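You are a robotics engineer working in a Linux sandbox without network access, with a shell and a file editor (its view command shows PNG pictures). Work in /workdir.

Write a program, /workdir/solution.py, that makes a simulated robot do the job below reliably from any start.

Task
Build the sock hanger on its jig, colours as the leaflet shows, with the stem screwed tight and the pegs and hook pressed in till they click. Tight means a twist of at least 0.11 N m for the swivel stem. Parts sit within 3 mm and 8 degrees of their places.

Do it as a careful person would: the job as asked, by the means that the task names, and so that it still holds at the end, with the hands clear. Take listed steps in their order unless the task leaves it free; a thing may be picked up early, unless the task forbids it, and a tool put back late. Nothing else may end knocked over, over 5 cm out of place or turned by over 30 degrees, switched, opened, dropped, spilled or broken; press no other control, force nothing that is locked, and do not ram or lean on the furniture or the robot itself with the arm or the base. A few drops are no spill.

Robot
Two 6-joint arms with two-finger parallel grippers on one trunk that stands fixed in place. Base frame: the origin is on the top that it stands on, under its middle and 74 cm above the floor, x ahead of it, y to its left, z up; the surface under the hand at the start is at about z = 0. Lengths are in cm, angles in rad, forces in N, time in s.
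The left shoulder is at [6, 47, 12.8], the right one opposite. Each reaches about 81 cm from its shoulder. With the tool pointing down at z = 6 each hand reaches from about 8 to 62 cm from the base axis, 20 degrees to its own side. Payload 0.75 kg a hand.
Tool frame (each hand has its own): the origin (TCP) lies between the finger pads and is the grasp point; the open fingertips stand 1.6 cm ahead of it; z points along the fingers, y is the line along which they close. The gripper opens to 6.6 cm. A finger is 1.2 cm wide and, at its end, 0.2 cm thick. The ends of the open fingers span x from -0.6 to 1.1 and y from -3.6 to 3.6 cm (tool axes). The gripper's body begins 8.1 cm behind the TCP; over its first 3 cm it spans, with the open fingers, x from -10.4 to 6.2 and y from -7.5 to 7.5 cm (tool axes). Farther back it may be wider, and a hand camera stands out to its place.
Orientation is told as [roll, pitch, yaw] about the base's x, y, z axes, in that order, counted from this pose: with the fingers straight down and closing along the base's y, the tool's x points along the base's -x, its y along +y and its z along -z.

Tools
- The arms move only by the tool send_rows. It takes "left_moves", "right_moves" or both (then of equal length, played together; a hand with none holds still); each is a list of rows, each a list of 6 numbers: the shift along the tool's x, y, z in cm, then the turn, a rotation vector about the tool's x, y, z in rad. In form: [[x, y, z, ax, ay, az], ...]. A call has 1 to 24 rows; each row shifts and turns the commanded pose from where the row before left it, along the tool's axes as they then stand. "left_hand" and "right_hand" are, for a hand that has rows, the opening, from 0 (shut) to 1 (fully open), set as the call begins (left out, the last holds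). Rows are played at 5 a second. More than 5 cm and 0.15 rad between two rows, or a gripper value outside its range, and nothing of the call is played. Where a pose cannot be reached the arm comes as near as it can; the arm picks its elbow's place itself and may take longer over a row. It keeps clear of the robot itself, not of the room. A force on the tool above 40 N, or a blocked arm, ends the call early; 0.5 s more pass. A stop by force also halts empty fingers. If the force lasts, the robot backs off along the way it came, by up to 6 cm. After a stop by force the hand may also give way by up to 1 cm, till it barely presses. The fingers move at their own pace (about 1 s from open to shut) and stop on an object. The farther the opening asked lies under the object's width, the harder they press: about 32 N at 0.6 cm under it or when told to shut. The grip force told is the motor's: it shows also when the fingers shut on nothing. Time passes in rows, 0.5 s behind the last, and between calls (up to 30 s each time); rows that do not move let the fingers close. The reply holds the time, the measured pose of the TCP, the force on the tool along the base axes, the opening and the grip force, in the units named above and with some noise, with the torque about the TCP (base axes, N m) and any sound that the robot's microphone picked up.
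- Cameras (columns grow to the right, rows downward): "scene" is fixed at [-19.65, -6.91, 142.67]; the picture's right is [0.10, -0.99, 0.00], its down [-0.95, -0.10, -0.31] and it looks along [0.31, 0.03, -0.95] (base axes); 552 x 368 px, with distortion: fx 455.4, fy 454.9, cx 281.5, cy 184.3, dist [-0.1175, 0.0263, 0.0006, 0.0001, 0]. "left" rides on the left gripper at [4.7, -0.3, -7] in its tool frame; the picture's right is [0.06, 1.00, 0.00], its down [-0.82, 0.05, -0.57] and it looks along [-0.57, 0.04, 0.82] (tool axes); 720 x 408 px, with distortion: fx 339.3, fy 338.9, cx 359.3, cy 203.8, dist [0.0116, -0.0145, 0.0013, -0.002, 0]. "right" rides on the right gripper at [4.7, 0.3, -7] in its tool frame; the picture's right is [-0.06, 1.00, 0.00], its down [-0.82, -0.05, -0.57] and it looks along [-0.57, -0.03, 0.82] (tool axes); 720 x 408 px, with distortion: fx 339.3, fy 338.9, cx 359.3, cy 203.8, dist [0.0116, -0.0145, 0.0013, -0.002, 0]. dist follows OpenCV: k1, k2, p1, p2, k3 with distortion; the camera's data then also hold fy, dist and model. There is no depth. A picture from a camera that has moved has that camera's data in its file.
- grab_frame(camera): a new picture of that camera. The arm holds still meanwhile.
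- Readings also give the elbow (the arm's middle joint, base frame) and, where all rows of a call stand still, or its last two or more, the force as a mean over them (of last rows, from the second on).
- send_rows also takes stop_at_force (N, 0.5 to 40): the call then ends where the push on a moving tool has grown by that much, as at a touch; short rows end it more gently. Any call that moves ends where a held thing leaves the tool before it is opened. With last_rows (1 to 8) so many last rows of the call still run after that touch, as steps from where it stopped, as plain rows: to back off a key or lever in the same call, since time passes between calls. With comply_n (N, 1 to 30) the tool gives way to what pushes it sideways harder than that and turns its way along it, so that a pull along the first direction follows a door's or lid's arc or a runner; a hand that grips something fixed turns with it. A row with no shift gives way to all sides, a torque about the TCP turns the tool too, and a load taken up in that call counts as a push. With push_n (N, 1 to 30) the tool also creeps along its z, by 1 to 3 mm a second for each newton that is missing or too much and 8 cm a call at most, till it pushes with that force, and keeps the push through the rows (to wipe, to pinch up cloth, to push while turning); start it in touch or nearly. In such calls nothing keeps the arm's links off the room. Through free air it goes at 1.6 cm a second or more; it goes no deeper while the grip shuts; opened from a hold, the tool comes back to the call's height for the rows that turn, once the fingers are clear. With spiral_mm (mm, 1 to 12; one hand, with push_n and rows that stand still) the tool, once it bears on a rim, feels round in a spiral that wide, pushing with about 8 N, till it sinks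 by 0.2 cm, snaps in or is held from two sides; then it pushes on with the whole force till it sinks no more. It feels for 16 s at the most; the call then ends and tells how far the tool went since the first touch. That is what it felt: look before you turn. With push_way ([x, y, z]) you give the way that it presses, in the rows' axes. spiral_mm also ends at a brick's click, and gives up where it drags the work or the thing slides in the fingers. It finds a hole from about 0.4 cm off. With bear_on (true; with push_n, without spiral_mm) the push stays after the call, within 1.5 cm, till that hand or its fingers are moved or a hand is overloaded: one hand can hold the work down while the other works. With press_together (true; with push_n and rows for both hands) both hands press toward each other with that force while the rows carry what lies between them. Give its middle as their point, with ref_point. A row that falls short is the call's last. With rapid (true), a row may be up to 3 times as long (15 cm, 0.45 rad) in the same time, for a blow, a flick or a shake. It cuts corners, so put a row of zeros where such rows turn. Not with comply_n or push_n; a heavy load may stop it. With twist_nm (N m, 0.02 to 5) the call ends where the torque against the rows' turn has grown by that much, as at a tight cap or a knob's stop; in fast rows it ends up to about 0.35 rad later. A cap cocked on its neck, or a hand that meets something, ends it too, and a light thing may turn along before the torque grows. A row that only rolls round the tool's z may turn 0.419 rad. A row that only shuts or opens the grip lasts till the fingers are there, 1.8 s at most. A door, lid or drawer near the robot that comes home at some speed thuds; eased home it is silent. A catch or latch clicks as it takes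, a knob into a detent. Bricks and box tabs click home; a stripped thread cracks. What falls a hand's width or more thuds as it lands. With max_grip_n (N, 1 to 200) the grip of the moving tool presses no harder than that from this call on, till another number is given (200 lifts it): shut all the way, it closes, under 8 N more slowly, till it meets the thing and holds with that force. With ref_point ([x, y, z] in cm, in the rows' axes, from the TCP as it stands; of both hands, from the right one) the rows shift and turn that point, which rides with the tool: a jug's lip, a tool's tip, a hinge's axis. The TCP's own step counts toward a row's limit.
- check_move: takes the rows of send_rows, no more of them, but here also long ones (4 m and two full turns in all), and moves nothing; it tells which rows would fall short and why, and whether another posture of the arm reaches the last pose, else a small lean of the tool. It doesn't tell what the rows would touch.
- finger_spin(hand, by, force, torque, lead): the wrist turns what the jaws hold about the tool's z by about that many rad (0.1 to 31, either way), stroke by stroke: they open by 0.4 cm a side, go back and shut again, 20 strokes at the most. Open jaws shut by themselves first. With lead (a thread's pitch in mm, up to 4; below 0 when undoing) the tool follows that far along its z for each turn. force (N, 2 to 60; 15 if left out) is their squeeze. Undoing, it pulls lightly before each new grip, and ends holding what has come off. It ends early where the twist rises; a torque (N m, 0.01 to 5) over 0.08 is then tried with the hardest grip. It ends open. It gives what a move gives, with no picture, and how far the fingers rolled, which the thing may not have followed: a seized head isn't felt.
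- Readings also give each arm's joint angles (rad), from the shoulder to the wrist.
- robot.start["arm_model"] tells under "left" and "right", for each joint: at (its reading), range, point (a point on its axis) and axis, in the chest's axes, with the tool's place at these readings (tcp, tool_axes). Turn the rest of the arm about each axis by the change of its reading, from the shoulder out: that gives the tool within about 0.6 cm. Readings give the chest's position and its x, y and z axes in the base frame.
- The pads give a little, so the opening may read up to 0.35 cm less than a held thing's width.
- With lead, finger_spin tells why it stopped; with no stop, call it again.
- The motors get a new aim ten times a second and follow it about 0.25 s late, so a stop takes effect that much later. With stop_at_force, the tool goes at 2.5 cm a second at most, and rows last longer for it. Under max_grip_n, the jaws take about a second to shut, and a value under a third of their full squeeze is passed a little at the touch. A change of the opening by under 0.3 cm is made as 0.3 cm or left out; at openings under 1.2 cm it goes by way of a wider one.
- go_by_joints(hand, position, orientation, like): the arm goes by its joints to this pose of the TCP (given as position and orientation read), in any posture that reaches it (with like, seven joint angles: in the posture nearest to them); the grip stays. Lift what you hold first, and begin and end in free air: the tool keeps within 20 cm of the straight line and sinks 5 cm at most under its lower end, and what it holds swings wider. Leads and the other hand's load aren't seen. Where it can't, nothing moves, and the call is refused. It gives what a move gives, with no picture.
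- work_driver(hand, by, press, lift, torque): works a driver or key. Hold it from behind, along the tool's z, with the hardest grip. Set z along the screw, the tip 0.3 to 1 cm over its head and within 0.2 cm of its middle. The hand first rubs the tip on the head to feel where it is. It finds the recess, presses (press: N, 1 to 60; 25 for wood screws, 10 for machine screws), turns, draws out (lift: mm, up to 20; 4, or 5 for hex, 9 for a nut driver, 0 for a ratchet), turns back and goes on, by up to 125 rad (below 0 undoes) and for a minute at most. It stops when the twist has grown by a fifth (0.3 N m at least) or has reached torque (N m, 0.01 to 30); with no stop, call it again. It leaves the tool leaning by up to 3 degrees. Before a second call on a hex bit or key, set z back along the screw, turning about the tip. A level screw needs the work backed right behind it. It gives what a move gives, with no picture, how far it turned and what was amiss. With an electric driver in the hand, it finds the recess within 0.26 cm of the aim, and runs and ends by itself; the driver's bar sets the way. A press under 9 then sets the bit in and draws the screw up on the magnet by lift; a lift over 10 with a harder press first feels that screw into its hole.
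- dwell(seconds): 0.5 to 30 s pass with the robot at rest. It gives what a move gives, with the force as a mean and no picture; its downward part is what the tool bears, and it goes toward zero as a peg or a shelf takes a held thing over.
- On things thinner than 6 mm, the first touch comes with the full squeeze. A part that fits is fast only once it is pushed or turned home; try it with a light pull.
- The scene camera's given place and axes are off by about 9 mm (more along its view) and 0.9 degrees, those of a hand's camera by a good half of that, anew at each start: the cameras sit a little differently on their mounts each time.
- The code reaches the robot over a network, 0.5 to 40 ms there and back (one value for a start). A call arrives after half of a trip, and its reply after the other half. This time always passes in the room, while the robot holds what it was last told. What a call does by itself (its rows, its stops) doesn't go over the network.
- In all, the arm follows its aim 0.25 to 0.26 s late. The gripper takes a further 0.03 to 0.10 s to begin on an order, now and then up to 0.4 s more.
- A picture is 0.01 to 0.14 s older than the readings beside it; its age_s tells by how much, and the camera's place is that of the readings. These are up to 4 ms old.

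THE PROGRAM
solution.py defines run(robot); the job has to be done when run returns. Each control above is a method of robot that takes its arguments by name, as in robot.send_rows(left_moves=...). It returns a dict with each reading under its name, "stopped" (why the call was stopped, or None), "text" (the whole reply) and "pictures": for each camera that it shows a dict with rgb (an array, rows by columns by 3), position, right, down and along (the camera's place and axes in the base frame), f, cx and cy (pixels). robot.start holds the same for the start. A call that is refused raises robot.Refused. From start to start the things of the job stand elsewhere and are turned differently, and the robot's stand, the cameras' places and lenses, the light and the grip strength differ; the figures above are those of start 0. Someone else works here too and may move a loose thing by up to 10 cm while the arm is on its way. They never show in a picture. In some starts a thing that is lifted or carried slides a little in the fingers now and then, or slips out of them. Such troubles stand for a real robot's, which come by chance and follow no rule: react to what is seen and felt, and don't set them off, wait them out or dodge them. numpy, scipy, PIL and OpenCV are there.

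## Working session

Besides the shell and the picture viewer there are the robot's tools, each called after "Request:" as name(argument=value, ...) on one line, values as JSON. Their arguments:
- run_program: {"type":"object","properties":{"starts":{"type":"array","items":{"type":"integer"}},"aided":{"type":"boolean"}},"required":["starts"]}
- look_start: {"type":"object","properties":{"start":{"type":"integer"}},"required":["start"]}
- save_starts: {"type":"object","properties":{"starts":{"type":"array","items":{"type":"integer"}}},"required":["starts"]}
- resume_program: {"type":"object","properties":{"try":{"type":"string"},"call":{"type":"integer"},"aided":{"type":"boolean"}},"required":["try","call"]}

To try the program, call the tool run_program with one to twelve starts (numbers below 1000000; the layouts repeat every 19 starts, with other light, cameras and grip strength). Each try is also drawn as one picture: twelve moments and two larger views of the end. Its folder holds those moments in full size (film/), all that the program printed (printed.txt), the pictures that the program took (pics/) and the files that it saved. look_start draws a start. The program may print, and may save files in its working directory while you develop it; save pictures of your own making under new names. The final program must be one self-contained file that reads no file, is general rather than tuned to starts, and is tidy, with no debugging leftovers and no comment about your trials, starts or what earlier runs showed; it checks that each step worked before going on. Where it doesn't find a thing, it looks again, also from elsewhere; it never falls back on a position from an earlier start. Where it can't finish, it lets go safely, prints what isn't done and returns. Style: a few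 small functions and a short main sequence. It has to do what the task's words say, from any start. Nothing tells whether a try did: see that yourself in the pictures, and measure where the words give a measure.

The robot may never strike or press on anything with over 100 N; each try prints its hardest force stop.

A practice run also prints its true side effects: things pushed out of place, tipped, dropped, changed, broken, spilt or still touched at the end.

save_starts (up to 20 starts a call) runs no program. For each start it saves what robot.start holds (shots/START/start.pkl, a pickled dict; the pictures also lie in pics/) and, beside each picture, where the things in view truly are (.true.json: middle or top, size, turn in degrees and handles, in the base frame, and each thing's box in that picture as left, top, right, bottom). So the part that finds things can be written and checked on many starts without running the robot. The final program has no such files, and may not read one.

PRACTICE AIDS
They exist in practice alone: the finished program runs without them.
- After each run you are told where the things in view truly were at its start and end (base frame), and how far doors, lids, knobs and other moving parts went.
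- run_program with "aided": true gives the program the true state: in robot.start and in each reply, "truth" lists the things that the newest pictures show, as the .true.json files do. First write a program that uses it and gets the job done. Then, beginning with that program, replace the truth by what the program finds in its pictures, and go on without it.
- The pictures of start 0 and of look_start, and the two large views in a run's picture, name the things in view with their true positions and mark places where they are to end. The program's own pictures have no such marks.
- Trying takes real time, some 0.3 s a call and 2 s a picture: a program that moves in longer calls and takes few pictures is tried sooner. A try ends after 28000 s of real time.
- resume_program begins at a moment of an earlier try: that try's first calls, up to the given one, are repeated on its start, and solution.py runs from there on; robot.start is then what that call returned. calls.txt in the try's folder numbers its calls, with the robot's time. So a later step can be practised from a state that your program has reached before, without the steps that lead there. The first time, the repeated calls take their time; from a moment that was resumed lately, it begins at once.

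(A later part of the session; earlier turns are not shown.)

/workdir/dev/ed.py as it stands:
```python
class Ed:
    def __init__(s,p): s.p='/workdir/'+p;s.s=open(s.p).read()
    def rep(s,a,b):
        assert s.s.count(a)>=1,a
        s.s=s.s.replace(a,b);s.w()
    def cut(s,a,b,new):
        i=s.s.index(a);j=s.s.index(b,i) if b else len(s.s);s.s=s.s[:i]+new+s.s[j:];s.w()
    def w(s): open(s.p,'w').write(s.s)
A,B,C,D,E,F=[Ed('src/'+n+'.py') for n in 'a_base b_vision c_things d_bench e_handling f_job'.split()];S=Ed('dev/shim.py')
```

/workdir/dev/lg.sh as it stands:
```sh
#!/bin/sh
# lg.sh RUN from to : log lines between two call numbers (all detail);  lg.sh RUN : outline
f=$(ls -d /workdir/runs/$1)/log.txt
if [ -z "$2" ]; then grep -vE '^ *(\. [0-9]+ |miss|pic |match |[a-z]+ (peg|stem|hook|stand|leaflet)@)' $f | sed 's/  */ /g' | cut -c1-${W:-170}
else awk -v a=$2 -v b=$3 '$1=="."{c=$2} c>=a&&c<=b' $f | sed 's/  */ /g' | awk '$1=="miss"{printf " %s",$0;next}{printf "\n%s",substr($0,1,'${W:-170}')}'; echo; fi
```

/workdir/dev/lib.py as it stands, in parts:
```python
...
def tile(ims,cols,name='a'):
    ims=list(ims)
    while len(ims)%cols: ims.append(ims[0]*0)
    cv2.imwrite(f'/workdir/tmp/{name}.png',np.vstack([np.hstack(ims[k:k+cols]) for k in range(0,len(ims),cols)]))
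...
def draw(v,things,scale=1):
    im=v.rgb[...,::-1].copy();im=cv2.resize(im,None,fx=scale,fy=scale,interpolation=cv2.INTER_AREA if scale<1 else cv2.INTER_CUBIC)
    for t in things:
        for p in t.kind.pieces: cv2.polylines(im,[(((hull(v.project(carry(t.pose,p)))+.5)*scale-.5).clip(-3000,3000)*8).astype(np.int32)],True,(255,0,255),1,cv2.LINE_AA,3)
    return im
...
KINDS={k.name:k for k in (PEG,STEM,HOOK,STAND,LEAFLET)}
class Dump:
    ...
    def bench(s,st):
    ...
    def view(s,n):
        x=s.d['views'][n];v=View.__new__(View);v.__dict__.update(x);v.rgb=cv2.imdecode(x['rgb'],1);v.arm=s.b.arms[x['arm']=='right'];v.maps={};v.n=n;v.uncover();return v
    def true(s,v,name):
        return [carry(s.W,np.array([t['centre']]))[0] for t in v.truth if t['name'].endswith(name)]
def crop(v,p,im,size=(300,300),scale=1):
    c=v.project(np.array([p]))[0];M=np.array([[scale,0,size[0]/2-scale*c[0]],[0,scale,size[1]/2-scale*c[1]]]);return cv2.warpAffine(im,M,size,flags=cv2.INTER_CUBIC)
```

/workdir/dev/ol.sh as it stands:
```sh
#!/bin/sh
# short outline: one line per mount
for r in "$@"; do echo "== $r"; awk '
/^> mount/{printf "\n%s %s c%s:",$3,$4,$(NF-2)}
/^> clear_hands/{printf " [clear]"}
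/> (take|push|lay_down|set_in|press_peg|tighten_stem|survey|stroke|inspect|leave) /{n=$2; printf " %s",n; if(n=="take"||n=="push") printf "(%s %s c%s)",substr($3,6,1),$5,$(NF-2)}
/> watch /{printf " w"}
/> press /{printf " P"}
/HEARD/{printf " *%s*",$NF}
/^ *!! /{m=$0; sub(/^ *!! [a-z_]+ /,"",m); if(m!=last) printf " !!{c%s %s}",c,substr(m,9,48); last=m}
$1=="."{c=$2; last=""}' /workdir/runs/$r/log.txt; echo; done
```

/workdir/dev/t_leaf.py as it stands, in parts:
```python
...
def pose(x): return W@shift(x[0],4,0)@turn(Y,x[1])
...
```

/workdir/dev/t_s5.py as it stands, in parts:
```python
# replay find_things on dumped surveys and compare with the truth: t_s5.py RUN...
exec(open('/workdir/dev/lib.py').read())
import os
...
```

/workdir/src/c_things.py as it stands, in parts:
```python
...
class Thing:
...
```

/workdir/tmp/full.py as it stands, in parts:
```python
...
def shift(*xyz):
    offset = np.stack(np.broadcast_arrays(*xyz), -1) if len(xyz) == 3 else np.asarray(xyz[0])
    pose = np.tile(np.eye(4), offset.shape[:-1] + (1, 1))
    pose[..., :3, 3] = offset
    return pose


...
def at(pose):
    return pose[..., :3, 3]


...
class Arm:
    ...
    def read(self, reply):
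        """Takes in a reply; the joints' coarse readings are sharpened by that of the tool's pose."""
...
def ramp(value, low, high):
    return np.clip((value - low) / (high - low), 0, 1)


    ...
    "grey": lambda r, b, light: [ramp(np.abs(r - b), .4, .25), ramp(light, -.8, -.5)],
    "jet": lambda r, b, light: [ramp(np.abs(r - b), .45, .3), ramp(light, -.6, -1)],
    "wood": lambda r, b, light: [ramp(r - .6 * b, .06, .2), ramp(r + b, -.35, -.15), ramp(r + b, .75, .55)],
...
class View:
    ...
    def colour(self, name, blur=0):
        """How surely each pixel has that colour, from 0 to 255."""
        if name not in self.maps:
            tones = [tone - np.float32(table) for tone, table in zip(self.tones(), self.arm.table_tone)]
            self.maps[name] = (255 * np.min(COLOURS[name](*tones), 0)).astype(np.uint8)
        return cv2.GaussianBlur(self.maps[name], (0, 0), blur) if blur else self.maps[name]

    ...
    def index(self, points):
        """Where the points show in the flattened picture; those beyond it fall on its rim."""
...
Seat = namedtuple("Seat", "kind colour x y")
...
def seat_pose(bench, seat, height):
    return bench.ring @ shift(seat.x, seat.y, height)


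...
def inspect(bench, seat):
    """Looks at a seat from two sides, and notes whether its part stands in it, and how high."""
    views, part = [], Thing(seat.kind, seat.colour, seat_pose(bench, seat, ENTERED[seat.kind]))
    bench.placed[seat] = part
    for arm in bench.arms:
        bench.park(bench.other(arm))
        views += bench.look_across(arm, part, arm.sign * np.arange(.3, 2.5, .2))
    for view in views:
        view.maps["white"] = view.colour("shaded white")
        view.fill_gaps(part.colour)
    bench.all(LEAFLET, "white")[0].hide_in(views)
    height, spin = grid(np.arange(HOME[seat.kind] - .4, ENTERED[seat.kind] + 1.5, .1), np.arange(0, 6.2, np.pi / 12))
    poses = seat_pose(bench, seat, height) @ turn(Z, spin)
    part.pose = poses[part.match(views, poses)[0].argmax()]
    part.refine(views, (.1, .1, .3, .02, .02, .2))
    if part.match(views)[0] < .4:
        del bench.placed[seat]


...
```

```bash
cd /workdir; sh dev/ol.sh 033_start6 033_start2 033_start3 033_start9 | cut -c1-300; grep -hE "< inspect|match" runs/033_start*/log.txt | cut -c1-140; n=$(grep -n "> tighten_stem" runs/033_start3/log.txt | head -1 | sed 's/.*call \([0-9]*\).*/\1/'); W=150 sh dev/lg.sh 033_start3 $((n-14)) $((n+52))
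```

```text
== 033_start6
 survey
black stem(0.0,0.0) c100: take(l 0.80 c104) set_in w w leave tighten_stem stroke stroke stroke stroke inspect !!{c168 'the stem is not seen to be home')} [clear]
black stem(0.0,0.0) c172: inspect survey tighten_stem stroke inspect !!{c236 'the stem is not seen to be home')} [clear]
black stem(0.0,0.0) c240: inspect survey tighten_stem stroke inspect
blue hook(0.0,0.0) c310: take(r 0.80 c313) set_in w w leave P *snap* leave [clear]
== 033_start2
 survey
black stem(0.0,0.0) c100: take(l 0.80 c104) set_in w w leave tighten_stem stroke stroke stroke stroke inspect !!{c174 'the stem is not seen to be home')} [clear]
black stem(0.0,0.0) c178: inspect survey tighten_stem stroke inspect !!{c248 'the stem is not seen to be home')} [clear]
black stem(0.0,0.0) c252: inspect survey !!{c304 'the blue hook is not where it was')} [clear]
black stem(0.0,0.0) c308: inspect survey tighten_stem stroke inspect !!{c376 'the stem is not seen to be home')} [clear]
black stem(0.0,0.0) c380: inspect survey tighten_stem stroke inspect !!{c446 'the stem is not seen to be home')} [clear]
== 033_start3
 survey
black stem(0.0,0.0) c99: take(l 0.80 c102) set_in w w leave tighten_stem stroke stroke stroke stroke inspect !!{c166 'the stem is not seen to be home')} [clear]
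black stem(0.0,0.0) c170: inspect survey tighten_stem stroke inspect
blue hook(0.0,0.0) c238: take(r 0.80 c241) set_in w w leave P *snap* leave [clear]
== 033_start9
 survey
black stem(0.0,0.0) c99: take(l 0.80 c103) set_in w w leave tighten_stem stroke stroke stroke stroke inspect !!{c173 'the stem is not seen to be home')} [clear]
black stem(0.0,0.0) c177: inspect survey tighten_stem stroke inspect !!{c245 'the stem is not seen to be home')} [clear]
black stem(0.0,0.0) c249: inspect survey tighten_stem stroke inspect
blue hook(0.0,0.0) c317: take(r 0.80 c320) set_in w w leave P *snap* leave [clear]
  match black stem 0.40 seen 1.00
 < inspect  black stem@[36.57  4.76 13.14][ 0.06 -0.03  1.  ] TRUE-EST [-0.    0.02 -0.64] tilt 0/4 cpu 0.6
  match black stem 0.44 seen 1.00
 < inspect  black stem@[36.43  4.97 12.81][-0.01 -0.02  1.  ] TRUE-EST [ 0.1  -0.19 -0.31] tilt 0/1 cpu 0.6
  match black stem 0.38 seen 1.00
 < inspect  EMPTY cpu 0.7
  match black stem 0.37 seen 1.00
 < inspect  EMPTY cpu 0.6
  match black stem 0.47 seen 1.00
 < inspect  black stem@[36.45  4.94 12.82][-0.04  0.01  1.  ] TRUE-EST [ 0.06 -0.15 -0.32] tilt 0/3 cpu 0.7
  match black stem 0.39 seen 1.00
 < inspect  EMPTY cpu 0.6
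  match black stem 0.45 seen 1.00
 < inspect  black stem@[36.51  4.87 12.83][-0.01 -0.03  1.  ] TRUE-EST [ 0.02 -0.09 -0.33] tilt 0/2 cpu 0.6
  match black stem 0.39 seen 1.00
 < inspect  EMPTY cpu 0.5
  match black stem 0.10 seen 1.00
 < inspect  EMPTY cpu 0.6
  match black stem 0.55 seen 1.00
 < inspect  black stem@[36.45  4.73 12.76][-0.02 -0.    1.  ] TRUE-EST [ 0.03 -0.04 -0.26] tilt 0/1 cpu 0.6
  match black stem 0.52 seen 1.00
 < inspect  black stem@[36.41  4.8  12.77][0.   0.02 1.  ] TRUE-EST [ 0.09 -0.1  -0.27] tilt 0/1 cpu 0.7
  match black stem 0.33 seen 1.00
 < inspect  EMPTY cpu 0.8
  match black stem 0.49 seen 1.00
 < inspect  black stem@[31.3  -0.39 12.88][-0.04 -0.28  0.96] TRUE-EST [-0.2   0.27 -0.4 ] tilt 0/16 cpu 0.8
  match black stem 0.39 seen 1.00
 < inspect  EMPTY cpu 0.7
  match black stem 0.49 seen 1.00
 < inspect  black stem@[31.26 -0.27 12.95][ 0.   -0.25  0.97] TRUE-EST [-0.13  0.17 -0.47] tilt 0/14 cpu 0.7
  match black stem 0.51 seen 1.00
 < inspect  black stem@[31.28 -0.44 12.79][-0.02 -0.27  0.96] TRUE-EST [-0.17  0.33 -0.31] tilt 0/16 cpu 0.8
  match black stem 0.49 seen 1.00
 < inspect  black stem@[36.14 -5.44 12.86][ 0.05 -0.06  1.  ] TRUE-EST [-0.05  0.23 -0.37] tilt 0/4 cpu 0.7
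  match black stem 0.48 seen 1.00
 < inspect  black stem@[36.16 -5.26 12.83][-0.01 -0.03  1.  ] TRUE-EST [-0.1   0.06 -0.33] tilt 0/2 cpu 0.6
  match black stem 0.49 seen 1.00
 < inspect  black stem@[36.2  -5.34 12.98][ 0.03 -0.02  1.  ] TRUE-EST [-0.12  0.14 -0.48] tilt 0/2 cpu 0.7
  match black stem 0.44 seen 1.00
 < inspect  black stem@[36.12 -5.34 12.93][ 0.01 -0.03  1.  ] TRUE-EST [-0.05  0.14 -0.43] tilt 0/2 cpu 0.6
  match black stem 0.43 seen 1.00
 < inspect  black stem@[36.12 -5.38 12.82][ 0.01 -0.04  1.  ] TRUE-EST [-0.05  0.17 -0.32] tilt 0/2 cpu 0.7

 . 109 179.2 l 6 [43.1 31.43 16.38] F [0.7, -0.9, -2.4] Tz 0.0 w 2.44 32.3 q [-0.54 1.31 1.58]   miss [-0.04 0.09 -0.08]
 . 110 180.7 l 5 [43.02 31.38 21.91] F [-0.9, -0.6, -2.0] Tz 0.02 w 2.44 32.9 q [-0.52 1.48 1.5 ]   miss [-0.11 0.04 -0.04]
 < fetch left cpu 1.4
 > set_in left black stem(0.0,0.0) call 110 ev 11
 > come_near left black stem(0.0,0.0) call 110 ev 12
 . 111 183.2 l 10 [33.65 5.02 24.51] F [-1.8, 4.6, -1.6] Tz 0.0 w 2.44 32.8 q [-0.44 1.43 0.99] 
 . 112 187.1 r 14 [ 33.77 -12.22 21.97] F [-0.2, -0.1, 1.2] Tz 0.02 w 6.59 0.0 q [ 0.73 1.31 -0.53] 
 pic 45 right call 113 [ 32.91 -19.09 24.67]
 . 114 191.5 l 16 [36.38 4.71 16.38] F [-0.7, -0.4, 1.6] Tz 0.0 w 2.44 33.3 q [-0.45 1.19 1.02]   miss [ 0.09 -0.02 0.18]
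 < come_near view45 cpu 0.6
 > watch left view45 call 114 ev 13
 pic 46 right call 115 [ 32.9 -19.03 24.6 ]
 < watch black stem@[36.75 4.64 15.53][-0.05 0.01 1. ] hold [0.04 0. 0.93] [-0.4 0. -0.92] TRUE-EST [ 0.02 -0.05 -0.03] tilt 0/3 cpu 0.1
 . 116 192.7 l 3 [36.07 4.88 15.98] F [-3.7, 5.2, -1.1] Tz 0.03 w 2.44 33.1 q [-0.4 1.23 0.99]   miss [-0.1 0.13 -0.19]
 . 117 193.8 l 3 [36.18 4.76 16.08] F [-0.9, 1.2, -1.2] Tz 0.09 w 2.44 33.0 q [-0.4 1.23 0.99]   miss [ 0.01 0.02 -0.09]
 . 118 195.4 l 4 [36.12 4.71 15.26] F [0.3, -0.7, 1.0] Tz -0.01 w 2.44 33.5 q [-0.41 1.19 1. ]   miss [-0.05 -0.03 0.09]
 . 119 196.7 l 4 [36.17 4.7 14.22] F [0.8, -1.2, 2.0] Tz 0.01 w 2.44 32.7 q [-0.41 1.17 1.01]   miss [-0. -0.05 0.05]
 > watch left view45 [] call 119 ev 14
 pic 47 right call 120 [ 32.87 -19.03 24.5 ]
 < watch black stem@[36.5 4.63 13.38][0.01 0. 1. ] hold [0.03 0. 0.91] [-0.4 0. -0.91] TRUE-EST [ 0.1 -0.05 0.02] tilt 3/0 cpu 0.1
 . 121 197.9 l 3 [36.19 4.71 14.08] F [0.0, -1.6, 1.8] Tz 0.09 w 2.44 33.3 q [-0.4 1.16 1.01]   miss [ 0.02 -0.04 0.11]
 > leave left black stem(0.0,0.0) call 121 ev 15
 . 122 199.1 l 2 [36.14 4.78 14. ] F [-2.2, 1.0, 0.1] Tz 0.02 w 4.44 0.0 q [-0.4 1.17 1.01] 
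 . 123 200.8 l 6 [35.07 5.19 20.36] F [-0.7, 0.4, -2.3] Tz 0.0 w 4.44 0.2 q [-0.38 1.36 0.96]   miss [ 0.16 0.13 -0.33]
 > tighten_stem black stem(0.0,0.0) call 123 ev 16
 . 124 203.9 r 13 [ 33.9 -43.1 34.68] F [0.4, 1.0, -1.5] Tz 0.0 w 6.59 0.0 q [ 0.01 1.71 -0.01] 
 . 125 205.9 l 7 [36.4 4.83 17.62] F [-4.0, 7.1, -1.7] Tz 0.09 w 4.14 0.1 q [-0.07 1.73 0.96] 
 . 126 207.4 l 5 [36.56 4.59 15.6 ] F [3.5, -5.6, 1.8] Tz -0.03 w 4.14 0.1 q [-0.07 1.65 0.96]   miss [ 0.06 -0.1 0.1 ]
 . 127 209.0 l 5 [36.59 4.53 13.91] F [2.2, -2.4, 2.3] Tz -0.04 w 4.14 0.2 q [-0.07 1.59 0.96]   miss [ 0.09 -0.16 0.31]
 . 128 210.3 l 4 [36.57 4.56 13.88] F [-0.3, -0.5, 2.7] Tz 0.0 w 4.14 0.1 q [-0.07 1.59 0.96]   miss [ 0.07 -0.13 0.28]
 . 129 211.7 l 4 [36.54 4.63 13.55] F [1.3, -1.6, 2.3] Tz 0.02 w 4.14 0.2 q [-0.07 1.59 0.96]   miss [ 0.04 -0.06 -0.05]
 > stroke left black stem(0.0,0.0) 22 call 129 ev 17
 . 130 215.2 l 15 [36.59 4.68 13.53] F [0.5, -0.5, 1.2] Tz -0.05 w 4.14 0.1 q [-0.07 1.6 2.6 ] 
 . 131 216.1 l 2 [36.55 4.72 13.53] F [0.3, -0.4, -0.3] Tz -0.01 w 4.14 0.1 q [-0.07 1.6 2.6 ]   miss [ 0.06 0.04 -0.07]
 . 132 217.8 l 2 [36.48 4.73 13.35] F [0.8, -1.5, 0.7] Tz 0.02 w 2.48 19.7 q [-0.07 1.6 2.6 ] 
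 . 133 223.9 l 24 [36.51 4.74 13.36] F [0.8, -1.3, 0.6] Tz 0.1 w 2.48 19.4 q [-0.07 1.6 -0.25] 
 . 134 228.1 l 18 [36.5 4.74 13.39] F [2.4, -4.2, -0.6] Tz 0.09 w 2.48 19.6 q [-0.07 1.6 -2.39] 
 . 135 229.4 l 4 [36.49 4.73 13.38] F [-0.5, 0.0, 0.2] Tz 0.11 w 2.48 18.9 q [-0.07 1.6 -2.54] 
 . 136 230.5 l 2 [36.49 4.73 13.39] F [0.9, -0.7, -0.6] Tz 0.06 w 4.18 0.0 q [-0.07 1.6 -2.54] 
 < stroke False cpu 0.0
 > stroke left black stem(0.0,0.0) 22 call 136 ev 18
 . 137 235.8 l 24 [36.46 4.75 13.42] F [2.8, -2.8, 1.3] Tz -0.05 w 4.18 0.1 q [-0.07 1.6 0.32] 
 . 138 240.3 l 20 [36.49 4.72 13.43] F [2.8, -2.6, 0.8] Tz -0.06 w 4.18 0.1 q [-0.07 1.59 2.6 ] 
 . 139 241.4 l 3 [36.47 4.75 13.43] F [-1.0, 0.2, -0.8] Tz -0.03 w 4.18 0.0 q [-0.07 1.6 2.6 ]   miss [-0.02 0.06 -0.17]
 . 140 242.6 l 3 [36.53 4.7 13.45] F [1.0, -2.7, -0.2] Tz 0.03 w 4.18 0.0 q [-0.07 1.59 2.6 ]   miss [ 0.03 0.01 -0.15]
 . 141 244.1 l 2 [36.47 4.75 13.49] F [-2.4, 1.9, -0.1] Tz -0.02 w 2.48 19.3 q [-0.07 1.6 2.6 ] 
 . 142 249.8 l 24 [36.49 4.7 13.54] F [0.0, -0.1, 0.4] Tz 0.07 w 2.48 19.0 q [-0.07 1.6 -0.25] 
 . 143 253.9 l 18 [36.53 4.66 13.56] F [2.9, -4.6, -0.5] Tz 0.06 w 2.48 19.2 q [-0.07 1.59 -2.39] 
 . 144 255.2 l 4 [36.49 4.71 13.57] F [0.8, 0.2, -0.7] Tz 0.07 w 2.48 19.6 q [-0.07 1.6 -2.54] 
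 . 145 256.5 l 2 [36.48 4.72 13.59] F [-0.1, -0.2, -1.1] Tz 0.02 w 4.18 0.1 q [-0.07 1.6 -2.55] 
 < stroke False cpu 0.1
 > stroke left black stem(0.0,0.0) 22 call 145 ev 19
 . 146 261.9 l 24 [36.41 4.7 13.64] F [-1.7, 1.4, 0.4] Tz -0.04 w 4.18 0.1 q [-0.06 1.6 0.32] 
 . 147 266.4 l 20 [36.52 4.65 13.63] F [2.0, -2.3, 1.1] Tz -0.05 w 4.18 0.1 q [-0.07 1.59 2.6 ] 
 . 148 267.4 l 2 [36.49 4.71 13.46] F [3.0, -4.5, 0.6] Tz -0.02 w 4.18 0.1 q [-0.07 1.59 2.6 ]   miss [-0.01 0.02 -0.14]
 . 149 268.9 l 2 [36.5 4.7 13.46] F [2.2, -2.5, 2.1] Tz -0.01 w 2.48 19.1 q [-0.07 1.59 2.6 ] 
 . 150 275.4 l 24 [36.47 4.82 13.45] F [-0.2, 1.0, 0.0] Tz 0.07 w 2.48 19.1 q [-0.07 1.59 -0.25] 
 . 151 279.6 l 18 [36.52 4.77 13.46] F [-1.0, 0.6, -0.2] Tz 0.11 w 2.48 19.3 q [-0.07 1.59 -2.39] 
 . 152 281.0 l 4 [36.5 4.74 13.49] F [0.0, -0.1, -1.2] Tz 0.06 w 2.48 19.4 q [-0.06 1.59 -2.55] 
 . 153 282.1 l 2 [36.48 4.77 13.5 ] F [-1.1, 2.4, -0.7] Tz 0.02 w 4.18 0.2 q [-0.07 1.6 -2.55] 
 < stroke False cpu 0.0
 > stroke left black stem(0.0,0.0) 22 call 153 ev 20
 . 154 287.4 l 24 [36.5 4.68 13.55] F [1.6, -2.8, 0.0] Tz -0.04 w 4.18 0.0 q [-0.06 1.59 0.32] 
 . 155 291.9 l 20 [36.51 4.76 13.54] F [-1.3, 2.2, -0.4] Tz -0.05 w 4.18 0.1 q [-0.07 1.6 2.6 ] 
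 . 156 292.8 l 2 [36.5 4.73 13.66] F [-3.0, 4.5, -2.3] Tz -0.01 w 4.18 0.1 q [-0.06 1.6 2.6 ]   miss [0. 0.04 0.06]
 . 157 294.5 l 2 [36.53 4.68 13.68] F [0.1, 0.1, 0.3] Tz -0.04 w 2.44 19.4 q [-0.06 1.6 2.6 ] 
 . 158 301.5 l 24 [36.53 4.74 13.62] F [1.5, 0.7, 0.1] Tz 0.07 w 2.44 18.7 q [-0.07 1.6 -0.25] 
 . 159 303.8 l 18 [36.52 4.8 13.59] F [-0.8, 1.9, -0.1] Tz -0.26 w 2.48 19.3 q [-0.07 1.6 -0.87] STOP stopped in row 6 (left hand): the torque grew by
 . 160 305.1 l 4 [36.57 4.88 13.58] F [-2.7, 3.1, 0.1] Tz 0.27 w 2.48 18.7 q [-0.07 1.6 -0.99] 
 . 161 306.2 l 2 [36.55 4.9 13.59] F [-2.7, 4.9, -1.5] Tz 0.06 w 4.18 0.1 q [-0.07 1.6 -1. ] 
 < stroke True cpu 0.0
 . 162 307.6 l 4 [36.55 4.91 18.38] F [-3.2, 5.1, -2.5] Tz -0.03 w 4.18 0.1 q [-0.07 1.76 -1. ]   miss [-0. 0.01 0.79]
 > inspect black stem(0.0,0.0) call 162 ev 21
 . 163 309.9 l 8 [40.55 12.61 17.09] F [0.9, -0.5, 2.2] Tz 0.11 w 6.59 0.0 q [ 0.56 1.83 -1.08] 
 pic 48 left call 164 [44.31 19.43 20.17]
 . 165 313.6 l 16 [33.63 42.24 35. ] F [3.5, -0.2, 2.6] Tz -0.05 w 6.59 0.0 q [ 0.01 1.71 -0. ] 
 . 166 317.4 r 15 [31.73 -2.66 15.93] F [-0.5, 0.1, 0.4] Tz 0.0 w 6.59 0.1 q [ 0.25 0.81 -0.05] 
 pic 49 right call 167 [28.8 -8.8 18.82]
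 match black stem 0.10 seen 1.00
 < inspect EMPTY cpu 0.6
!! mount Trouble('the stem is not seen to be home')
> clear_hands call 167 ev 22
 . 168 go_by_joints
 . 169 321.8 r 15 [ 34.04 -43.35 35.01] F [0.2, 1.1, -2.1] Tz 0.0 w 6.59 0.1 q [ 0.01 1.7 -0.01] 
 . 170 go_by_joints
> mount black stem(0.0,0.0) call 170 ev 23
 > inspect black stem(0.0,0.0) call 170 ev 24
 . 171 326.1 l 14 [35.18 13.04 14.85] F [0.1, -0.7, 1.7] Tz -0.02 w 6.59 0.1 q [ 0.82 1.39 -0.59] 
 pic 50 left call 172 [34.58 20.8 18.12]
 . 173 329.4 l 14 [34.02 42.14 34.82] F [0.1, -0.3, -1.6] Tz -0.05 w 6.59 0.1 q [ 0.01 1.7 -0.01] 
 . 174 332.9 r 14 [32.61 -2.8 15.91] F [-0.7, -1.8, 1.0] Tz 0.03 w 6.59 0.0 q [ 0.26 0.81 -0.07] 
 pic 51 right call 175 [29.67 -8.97 18.82]
 match black stem 0.55 seen 1.00
 < inspect black stem@[36.45 4.73 12.76][-0.02 -0. 1. ] TRUE-EST [ 0.03 -0.04 -0.26] tilt 0/1 cpu 0.6
 > survey call 175 ev 25
```

```bash
cd /workdir && cat > dev/t_i5.py <<'EOF'
# replay inspect: t_i5.py RUN...
exec(open('/workdir/dev/lib.py').read())
import os
if os.environ.get('P'): exec(open(os.environ['P']).read())
MID={'peg':-3.1,'stem':-.6,'hook':3.2};ims=[];R={}
for run in sys.argv[1:]:
    D_=Dump(run)
    for e,E_ in enumerate(D_.ev):
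        if E_['name']!='inspect': continue
        s=E_['args'][1];col,rest=s.split();kind=KINDS[rest[:rest.index('(')]];x,y=map(float,rest[rest.index('(')+1:-1].split(','))
        if os.environ.get('C') and col not in os.environ['C']: continue
        b=D_.bench(e);seat=Seat(kind,col,x,y);b.placed={k:t for k,t in b.placed.items() if (k.kind,round(k.x,1),round(k.y,1))!=(kind,x,y)}
        V=[D_.view(n) for n in range(E_['view'],D_.ev[e+1]['view'] if e+1<len(D_.ev) else len(D_.d['views']))];it=iter(V)
        b.park=lambda *a:None;b.look_across=lambda *a:[v for v in [next(it,None)] if v];M=[];m0=Thing.match
        def mm(self,views,poses=None):
            r=m0(self,views,poses)
            if poses is None: M.append((r[0],self))
            return r
        Thing.match=mm;inspect(b,seat);Thing.match=m0;m,p=M[-1];c=at(p.pose@shift(0,0,MID[kind.name]))
        T=[t for v in V for t in D_.true(v,kind.name) if norm((t-at(seat_pose(b,seat,0)))[:2])<1]
        R.setdefault((col,bool(T)),[]).append((m,(T[0]-c)[2] if T else 0))
        if T or seat in b.placed:
            for v in V[:1]:
                cc=at(p.pose);im=crop(v,cc,draw(v,[p]),(200,250),1.4);k=np.dstack([v.colour(col)*v.clear]*3);k[v.clear==0]=(90,0,0);ims.append(np.hstack([im,crop(v,cc,k,(200,250),1.4)]))
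for k,r in R.items(): r=np.array(r);print(k,'match',np.sort(r[:,0]),'dz',np.sort(r[:,1]) if k[1] else '')
ims and tile(ims[:12],3)
EOF
OMP_NUM_THREADS=1 python dev/t_i5.py 033_start3 033_start6 033_start2
```

```text
('black', True) match [0.13 0.19 0.28 0.31 0.32 0.33 0.33 0.33 0.35 0.37 0.37 0.39 0.39 0.4  0.47 0.5 ] dz [-0.7  -0.69 -0.63 -0.62 -0.61 -0.57 -0.55 -0.54 -0.5  -0.5  -0.48 -0.43 -0.41 -0.4  -0.39 -0.37]
```

View /workdir/tmp/a.png

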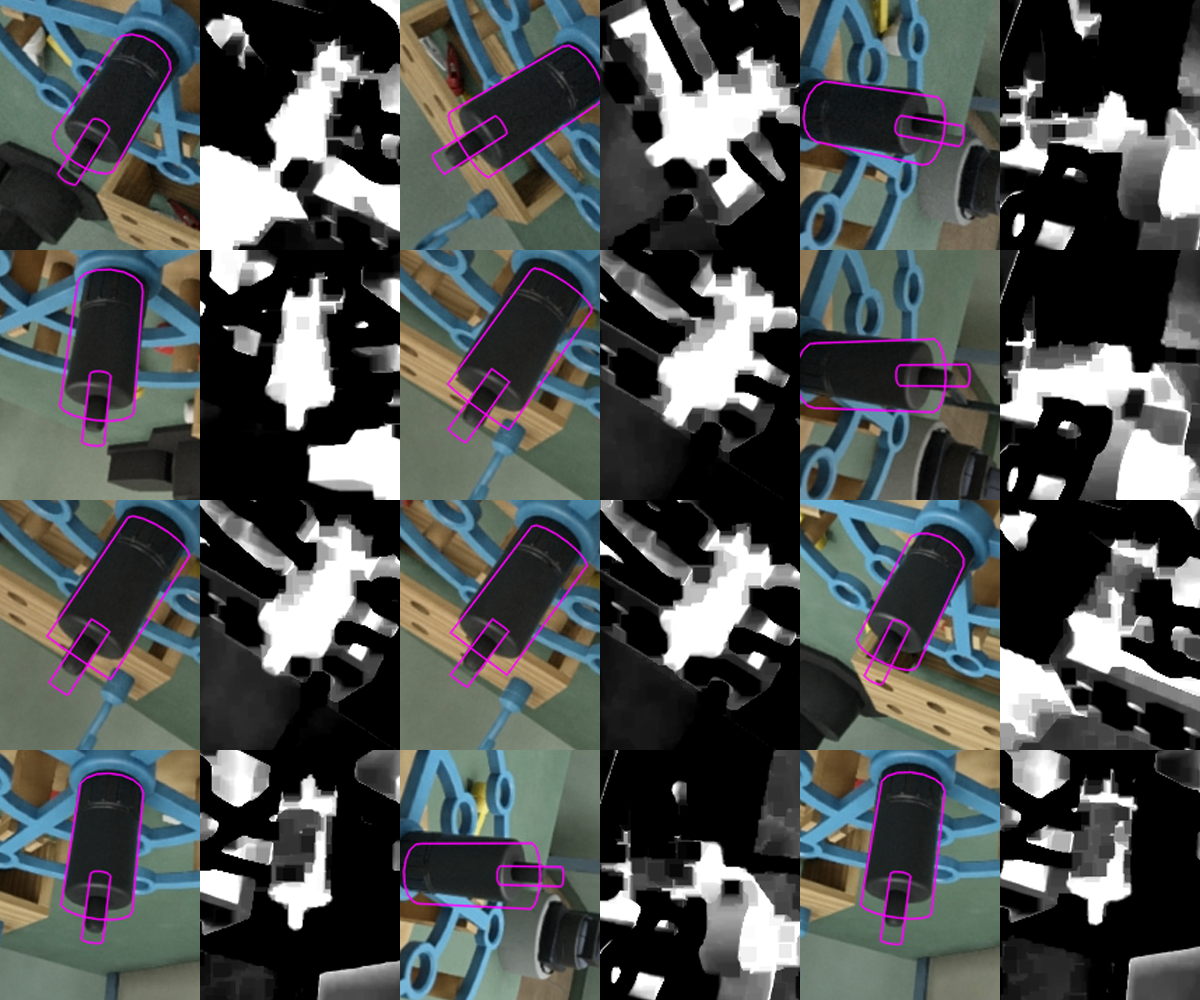

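```bash
cd /workdir && python - <<'EOF'
exec(open('/workdir/dev/ed.py').read())
F.rep('''        view.maps["white"] = view.colour("shaded white")
''','''        view.maps = {"white": view.colour("shaded white"), "black": view.colour("jet")}
''')
B.rep('''"jet": lambda r, b, light: [ramp(np.abs(r - b), .45, .3), ramp(light, -.6, -1)],''','''"jet": lambda r, b, light: [ramp(np.abs(r - b + .05), .5, .35), ramp(light, -.5, -.9)],''')
EOF
OMP_NUM_THREADS=1 python dev/t_i5.py 033_start3 033_start6 033_start2 033_start9 032_start5 032_start6 032_start2 032_start10; C=black,blue OMP_NUM_THREADS=1 python dev/t_w5.py 033_start3 033_start6 033_start2 033_start9 032_start2;  OMP_NUM_THREADS=1 python dev/t_i5.py 033_start3 033_start6 033_start2 >/dev/null
```

```text
('black', True) match [0.64 0.66 0.67 0.74 0.76 0.77 0.78 0.79 0.8  0.81 0.81 0.83 0.83 0.85 0.85 0.88 0.89 0.89 0.89 0.9  0.91] dz [-0.1  -0.09 -0.08 -0.05 -0.04 -0.03 -0.03 -0.02 -0.02 -0.02 -0.02  0.03  0.03  0.04  0.06  0.07  0.1   0.11  0.12  0.13  0.15]
('red', False) match [0.] dz 
('white', False) match [0.04 0.06 0.07 0.07 0.1  0.11 0.11 0.19] dz 
('yellow', False) match [-0.03 -0.02 -0.01 -0.01 -0.01  0.05  0.09  0.09  0.09  0.1   0.12  0.27] dz 
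('black', False) match [-0.04 -0.04 -0.02 -0.01 -0.01  0.    0.    0.    0.01  0.02  0.02  0.02  0.03  0.03  0.08  0.08] dz 
black   0 n  8 fail 0 mean [0.03 0.01 0.   1.55] sd [0.06 0.04 0.08 0.76] max [0.13 0.07 0.14 2.47]
black   1 n  8 fail 0 mean [ 0.05  0.01 -0.01 -0.03] sd [0.06 0.05 0.07 1.43] max [0.15 0.06 0.14 2.44]
blue    0 n  3 fail 0 mean [ 0.11 -0.02  0.04  0.1 ] sd [0.15 0.04 0.06 0.76] max [0.31 0.05 0.09 0.96]
blue    1 n  3 fail 0 mean [ 0.09 -0.03  0.08 -0.19] sd [0.13 0.08 0.04 0.9 ] max [0.28 0.1  0.11 1.44]
true - planned hold at first look (x,z): pct [[-0.63 -0.61 -0.24  0.19  0.22  0.25  0.26]
 [-0.38 -0.3  -0.02  0.04  0.08  0.18  0.19]]
2 odd
```

View /workdir/tmp/a.png

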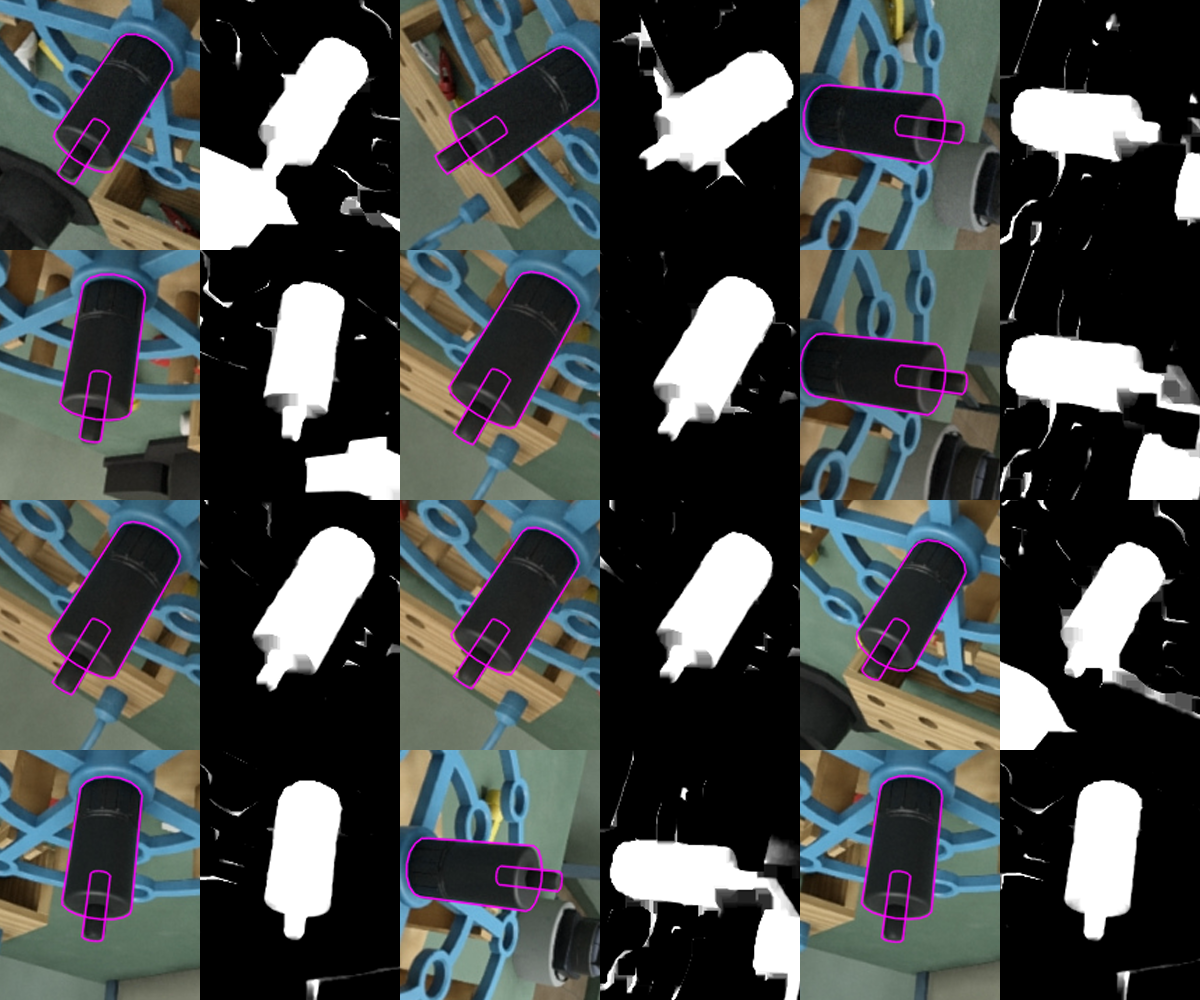

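```bash
cd /workdir && for r in 6 2 3 9; do echo "== $r"; awk '/> stroke/{buf=""} $1=="."{buf=buf" ["$5" Tz"$(NF-(index($0,"STOP")?0:0))"]"; line[++n]=$0} /< stroke/{s=line[n-1]; sub(/.*Tz/,"Tz",s); t=line[n-2]; sub(/.*Tz/,"Tz",t); print $3, "|", substr(t,1,110), "|", substr(s,1,50)}' runs/033_start$r/log.txt; done; W=140 sh dev/lg.sh 033_start3 238 290
```

```text
== 6
False | Tz 0.09 w 2.45 18.2 q [ 0.    1.64 -2.4 ]   | Tz 0.05 w 2.45 17.6 q [ 0.    1.64 -2.55]  
False | Tz 0.09 w 2.45 19.2 q [ 0.01  1.65 -2.39]   | Tz 0.09 w 2.45 18.8 q [ 0.01  1.65 -2.54]  
False | Tz 0.08 w 2.48 19.1 q [ 0.01  1.64 -2.39]   | Tz 0.08 w 2.48 19.2 q [ 0.01  1.64 -2.54]  
True | Tz -0.28 w 2.48 19.5 q [ 0.    1.64 -1.  ]  STOP stopped in row 7 (left hand): the torque grew by the amount a | Tz 0.33 w 2.48 19.0 q [ 0.01  1.64 -1.12]  
True | Tz -0.26 w 2.48 20.0 q [0.01 1.64 2.54]  STOP stopped in row 3 (left hand): the torque grew by the amount aske | Tz 0.35 w 2.45 19.2 q [0.   1.64 2.43]  
True | Tz -0.25 w 2.45 18.5 q [-0.06  1.6  -2.55]  STOP stopped in row 3 (right hand): the torque grew by the amount  | Tz 0.41 w 2.45 18.9 q [-0.06  1.6  -2.43]  
== 2
False | Tz 0.07 w 2.46 21.8 q [-0.02  1.59 -2.4 ]   | Tz 0.07 w 2.46 21.3 q [-0.02  1.59 -2.55]  
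False | Tz 0.07 w 2.46 19.3 q [-0.02  1.59 -2.4 ]   | Tz 0.06 w 2.46 18.8 q [-0.02  1.59 -2.55]  
False | Tz 0.1 w 2.46 21.4 q [-0.02  1.59 -2.4 ]   | Tz 0.09 w 2.46 21.7 q [-0.02  1.59 -2.55]  
True | Tz -0.17 w 2.46 21.5 q [-0.02  1.6  -0.9 ]  STOP stopped in row 7 (left hand): the torque grew by the amount a | Tz 0.34 w 2.46 21.6 q [-0.02  1.59 -1.03]  
True | Tz -0.26 w 2.46 20.6 q [-0.02  1.59  2.54]  STOP stopped in row 3 (left hand): the torque grew by the amount a | Tz 0.31 w 2.46 21.1 q [-0.02  1.6   2.41]  
True | Tz -0.21 w 2.46 21.6 q [-0.02  1.59  2.54]  STOP stopped in row 3 (left hand): the torque grew by the amount a | Tz 0.3 w 2.46 21.7 q [-0.02  1.59  2.42]  
True | Tz -0.27 w 2.46 22.2 q [-0.02  1.59  2.55]  STOP stopped in row 3 (left hand): the torque grew by the amount a | Tz 0.29 w 2.46 22.6 q [-0.02  1.59  2.43]  
== 3
False | Tz 0.09 w 2.48 19.6 q [-0.07  1.6  -2.39]   | Tz 0.11 w 2.48 18.9 q [-0.07  1.6  -2.54]  
False | Tz 0.06 w 2.48 19.2 q [-0.07  1.59 -2.39]   | Tz 0.07 w 2.48 19.6 q [-0.07  1.6  -2.54]  
False | Tz 0.11 w 2.48 19.3 q [-0.07  1.59 -2.39]   | Tz 0.06 w 2.48 19.4 q [-0.06  1.59 -2.55]  
True | Tz -0.26 w 2.48 19.3 q [-0.07  1.6  -0.87]  STOP stopped in row 6 (left hand): the torque grew by the amount a | Tz 0.27 w 2.48 18.7 q [-0.07  1.6  -0.99]  
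True | Tz -0.27 w 2.48 19.1 q [-0.07  1.59  2.55]  STOP stopped in row 3 (left hand): the torque grew by the amount a | Tz 0.25 w 2.44 18.2 q [-0.07  1.59  2.43]  
== 9
False | Tz 0.06 w 2.46 19.4 q [-0.08  1.51  2.39]   | Tz 0.06 w 2.46 19.4 q [-0.07  1.52  2.54]  
False | Tz 0.04 w 2.46 19.5 q [-0.07  1.52  2.39]   | Tz 0.06 w 2.46 19.5 q [-0.07  1.51  2.54]  
False | Tz 0.11 w 2.46 18.9 q [-0.07  1.52  2.38]   | Tz 0.07 w 2.46 19.5 q [-0.07  1.52  2.53]  
True | Tz -0.15 w 2.46 19.5 q [-0.07  1.52  0.91]  STOP stopped in row 7 (right hand): the torque grew by the amount  | Tz 0.34 w 2.46 18.9 q [-0.07  1.52  1.04]  
True | Tz -0.27 w 2.46 19.2 q [-0.07  1.5  -2.54]  STOP stopped in row 3 (right hand): the torque grew by the amount  | Tz 0.32 w 2.46 18.6 q [-0.07  1.51 -2.42]  
True | Tz -0.25 w 2.46 18.3 q [-0.07  1.51 -2.53]  STOP stopped in row 3 (right hand): the torque grew by the amount  | Tz 0.32 w 2.46 18.9 q [-0.07  1.51 -2.42]  

 . 239 429.1 r 13 [ 45.83 -31.54 18.83] F [5.4, 0.7, 0.8] Tz -0.06 w 4.22 0.0 q [ 0.48 1.38 -1.45] 
 pic 74 right call 240 [ 46.17 -38. 22.38]
 > check view74 call 240 ev 33
 < check [4, 4, 4] cpu 0.5
 > plan_pick [blue hook@[ 45.71 -26.48 8.9 ][0. 0. 1.]] call 240 ev 34
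 < plan_pick [take Move(right room 0.80 score 0.87 w4.2 to [ 45.72 -26.82 10.07] z[-0. 0.44 -0.9 ] q[ 0.17 0.16 1.56 0.49 1.38 -1.46] blue h
 . 241 430.5 r 2 [ 45.7 -31.35 19.2 ] F [-2.9, -0.3, -2.1] Tz -0.06 w 4.22 0.0 q [ 0.49 1.39 -1.46] 
 > take Move(right room 0.80 score 0.87 w4.2 to [ 45.72 -26.82 10.07] z[-0. 0.44 -0.9 ] q[ 0.17 0.16 1.56 0.49 1.38 -1.46] blue hook@[ 45.71
 . 242 432.9 r 8 [ 45.82 -29.77 16.14] F [1.1, -0.2, 2.0] Tz -0.03 w 4.22 0.0 q [ 0.5 1.28 -1.47]   miss [ 0.07 -0.09 0.23]
 . 243 434.7 r 6 [ 45.87 -28.67 13.58] F [0.5, 0.1, 2.1] Tz 0.01 w 4.22 0.1 q [ 0.51 1.2 -1.48]   miss [ 0.13 -0.09 -0.09]
 . 244 436.3 r 5 [ 45.65 -27.7 11.92] F [0.7, -0.8, 1.7] Tz 0.02 w 4.22 0.2 q [ 0.52 1.15 -1.48]   miss [-0.07 0. 0.06]
 . 245 437.8 r 5 [ 45.64 -26.74 10.05] F [1.1, 1.0, 1.7] Tz -0.02 w 4.22 0.0 q [ 0.54 1.1 -1.49]   miss [-0.07 0.09 -0.02]
 . 246 439.1 r 2 [ 45.59 -26.71 9.98] F [0.2, -1.0, 3.7] Tz 0.05 w 2.04 33.8 q [ 0.54 1.1 -1.49] 
 > plan_lift right call 246 ev 36
 < plan_lift Move(right room 0.40 score 0.40 w2.04 to [ 45.59 -26.71 19.98] z[-0.01 0.44 -0.9 ] q[ 0.28 0.27 1.71 0.54 1.1 -1.49] None) [ 0.
 . 247 442.1 r 5 [ 45.45 -26.68 11.62] F [-0.1, 0.7, -2.4] Tz -0.02 w 2.04 33.1 q [ 0.52 1.16 -1.46]   miss [-0.15 0.03 -0.36]
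 . 248 443.9 r 6 [ 45.56 -26.69 14.4 ] F [0.8, 0.7, -2.9] Tz 0.06 w 2.04 33.4 q [ 0.5 1.22 -1.42]   miss [-0.03 0.01 -0.08]
 . 249 445.5 r 5 [ 45.56 -26.68 19.74] F [-0.6, 0.3, -2.2] Tz 0.01 w 2.04 33.2 q [ 0.48 1.38 -1.34]   miss [-0.03 0.03 -0.24]
 < fetch right cpu 1.7
 > set_in right blue hook(0.0,0.0) call 249 ev 37
 > come_near right blue hook(0.0,0.0) call 249 ev 38
 . 250 448.3 r 11 [34.64 2.06 27.69] F [-2.8, -4.1, -2.8] Tz 0.06 w 2.04 33.2 q [0.04 1.46 0.02] 
 . 251 454.1 l 24 [26.6 11.38 26.57] F [0.2, 4.5, -1.1] Tz 0.08 w 6.55 0.0 q [-1.27 1.38 0.02] 
 pic 75 left call 252 [20.93 16.33 30.41]
 . 253 458.8 r 17 [36.55 4.46 19.1 ] F [0.4, 0.0, 2.8] Tz 0.01 w 2.04 32.7 q [0.03 1.2 0.02]   miss [0.23 0.07 0.04]
 < come_near view75 cpu 0.6
 > watch right view75 call 253 ev 39
 pic 76 left call 254 [20.91 16.28 30.46]
 < watch blue hook@[36.43 4.26 17.71][-0.01 -0.01 1. ] hold [0.83 0. 1.14] [-0.43 0. -0.9 ] TRUE-EST [-0. 0.08 0.09] tilt 2/1 cpu 0.4
 . 255 460.7 r 5 [36.68 4.78 19.16] F [-4.8, -7.2, -2.8] Tz 0.0 w 2.04 33.2 q [0.03 1.25 0.03]   miss [ 0.05 -0.13 -0.13]
 . 256 462.2 r 5 [36.82 4.88 18.84] F [0.6, 0.9, 1.1] Tz 0.07 w 2.04 32.8 q [0.03 1.23 0.03]   miss [ 0.18 -0.03 0.51]
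 . 257 463.7 r 5 [36.79 4.91 18.49] F [2.3, 1.7, 1.5] Tz 0.01 w 2.04 33.0 q [0.03 1.23 0.03]   miss [ 0.16 -0.01 0.16]
 . 258 464.8 r 3 [36.75 4.82 18.11] F [2.6, 3.4, 1.4] Tz -0.01 w 2.04 33.0 q [0.03 1.22 0.03]   miss [ 0.12 -0.1 -0.23]
 . 259 465.9 r 3 [36.64 4.83 18.34] F [-2.1, -4.0, -1.7] Tz 0.03 w 2.04 33.2 q [0.03 1.23 0.03]   miss [ 0.01 -0.08 0. ]
 . 260 467.3 r 4 [36.66 4.97 17.73] F [2.9, 2.5, 3.2] Tz -0.02 w 2.04 33.0 q [0.03 1.2 0.03]   miss [0.03 0.05 0.34]
 . 261 468.6 r 4 [36.68 4.91 17.24] F [2.5, 4.3, 1.1] Tz -0.03 w 2.04 33.0 q [0.03 1.19 0.02]   miss [ 0.05 0. -0.15]
 > watch right view75 [] call 261 ev 40
 pic 77 left call 262 [20.89 16.21 30.51]
 < watch blue hook@[36.58 4.74 15.79][0. 0.01 1. ] hold [0.8 0. 1.23] [-0.43 0. -0.9 ] TRUE-EST [-0.09 0.02 0.11] tilt 0/1 cpu 0.3
 . 263 469.9 r 2 [36.67 4.91 17.14] F [3.1, 4.6, 1.7] Tz -0.05 w 2.04 33.1 q [0.03 1.19 0.02]   miss [ 0.04 -0.01 -0.05]
 > leave right blue hook(0.0,0.0) call 263 ev 41
 . 264 471.0 r 2 [36.67 4.93 16.83] F [3.3, 6.0, 0.7] Tz -0.03 w 4.25 0.1 q [0.03 1.18 0.02] 
 . 265 472.6 r 5 [35.62 3.2 20.84] F [0.6, 0.1, -2.1] Tz 0.03 w 4.25 0.1 q [0.03 1.26 0.02]   miss [ 0.03 -0.05 -0.61]
 > press_hook blue hook(0.0,0.0) call 265 ev 42
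 . 266 478.1 l 24 [33.56 42.59 34.88] F [0.8, -0.3, 2.0] Tz 0.09 w 6.55 0.1 q [ 0.01 1.66 -0. ] 
 . 267 478.8 l 1 [33.51 42.56 34.84] F [0.2, -1.2, 1.4] Tz 0.04 w 6.55 0.0 q [ 0.01 1.67 -0. ] 
 . 268 484.9 r 24 [23.14 -9.29 57.31] F [-0.7, -3.5, -6.6] Tz -0.01 w 4.25 0.1 q [ 0.17 1.48 -0.34] 
 . 269 488.0 r 13 [33.31 -0.47 25.16] F [0.3, 0.4, 1.9] Tz 0.02 w 4.25 0.2 q [0.03 0.98 0.02] 
 . 270 490.2 r 8 [34.35 1.22 21.91] F [-1.8, -2.7, -1.1] Tz 0.01 w 4.25 0.0 q [0.03 0.91 0.02]   miss [-0.14 0.05 0.07]
 . 271 492.0 r 6 [35.01 2.39 19.45] F [-4.0, -3.8, -1.2] Tz 0.0 w 4.25 0.0 q [0.03 0.87 0.02]   miss [-0.2 -0.03 -0.36]
 . 272 493.3 r 4 [35.09 2.43 19.72] F [-2.6, -3.9, -1.6] Tz -0.05 w 4.25 0.0 q [0.03 0.87 0.02]   miss [-0.13 0.01 -0.08]
 . 273 494.9 r 5 [35.69 3.43 18.01] F [-2.9, -4.9, -0.3] Tz -0.03 w 4.25 0.0 q [0.03 0.86 0.02]   miss [-0.11 0.01 -0.16]
 . 274 496.1 r 3 [35.7 3.43 18.03] F [0.4, 0.6, -0.5] Tz 0.03 w 4.25 0.0 q [0.03 0.86 0.02]   miss [-0.1 0.01 -0.15]
 . 275 497.9 r 5 [36.37 4.51 16.54] F [-3.5, -4.4, -1.7] Tz -0.02 w 4.25 0.1 q [0.03 0.83 0.02]   miss [-0.02 0.09 0. ]
 . 276 499.2 r 2 [36.48 4.55 16.56] F [-1.8, -3.3, 0.5] Tz 0.05 w 2.07 32.5 q [0.03 0.83 0.02] 
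 > press right arr call 276 ev 43
 . 277 500.1 r 2 [36.45 4.45 16.51] F [2.5, 4.0, 9.4] Tz -0.03 w 2.07 32.9 q [0.03 0.8 0.03] 
 . 278 501.0 r 2 [36.44 4.39 16.49] F [2.5, 4.7, 12.2] Tz 0.0 w 2.07 32.9 q [0.03 0.8 0.02] 
 . 279 502.0 r 2 [36.43 4.36 16.48] F [4.3, 6.5, 14.4] Tz 0.0 w 2.07 32.4 q [0.03 0.8 0.02] 
 . 280 502.9 r 2 [36.38 4.32 16.42] F [5.0, 10.1, 14.2] Tz -0.03 w 2.07 33.4 q [0.03 0.79 0.02] HEARD snap 
 . 281 504.2 r 4 [36.37 4.35 16.42] F [-0.1, 2.3, 0.3] Tz 0.04 w 2.07 32.8 q [0.03 0.79 0.02] 
 > leave right blue hook(0.0,0.0) call 281 ev 44
 . 282 505.5 r 2 [36.37 4.35 16.42] F [-0.9, 1.0, -0.8] Tz 0.04 w 4.18 0.1 q [0.03 0.79 0.02] 
 . 283 507.3 r 6 [35.51 2.23 22.23] F [-0.1, 1.2, -2.6] Tz -0.01 w 4.18 0.0 q [0.03 0.93 0.02]   miss [ 0.04 -0.06 -0.41]
> clear_hands call 283 ev 45
 . 284 go_by_joints
 . 285 512.6 r 20 [ 34.12 -43.25 35.36] F [3.5, 0.6, 2.6] Tz 0.06 w 4.18 0.1 q [-0.01 1.71 0.01] 
 . 286 go_by_joints
```

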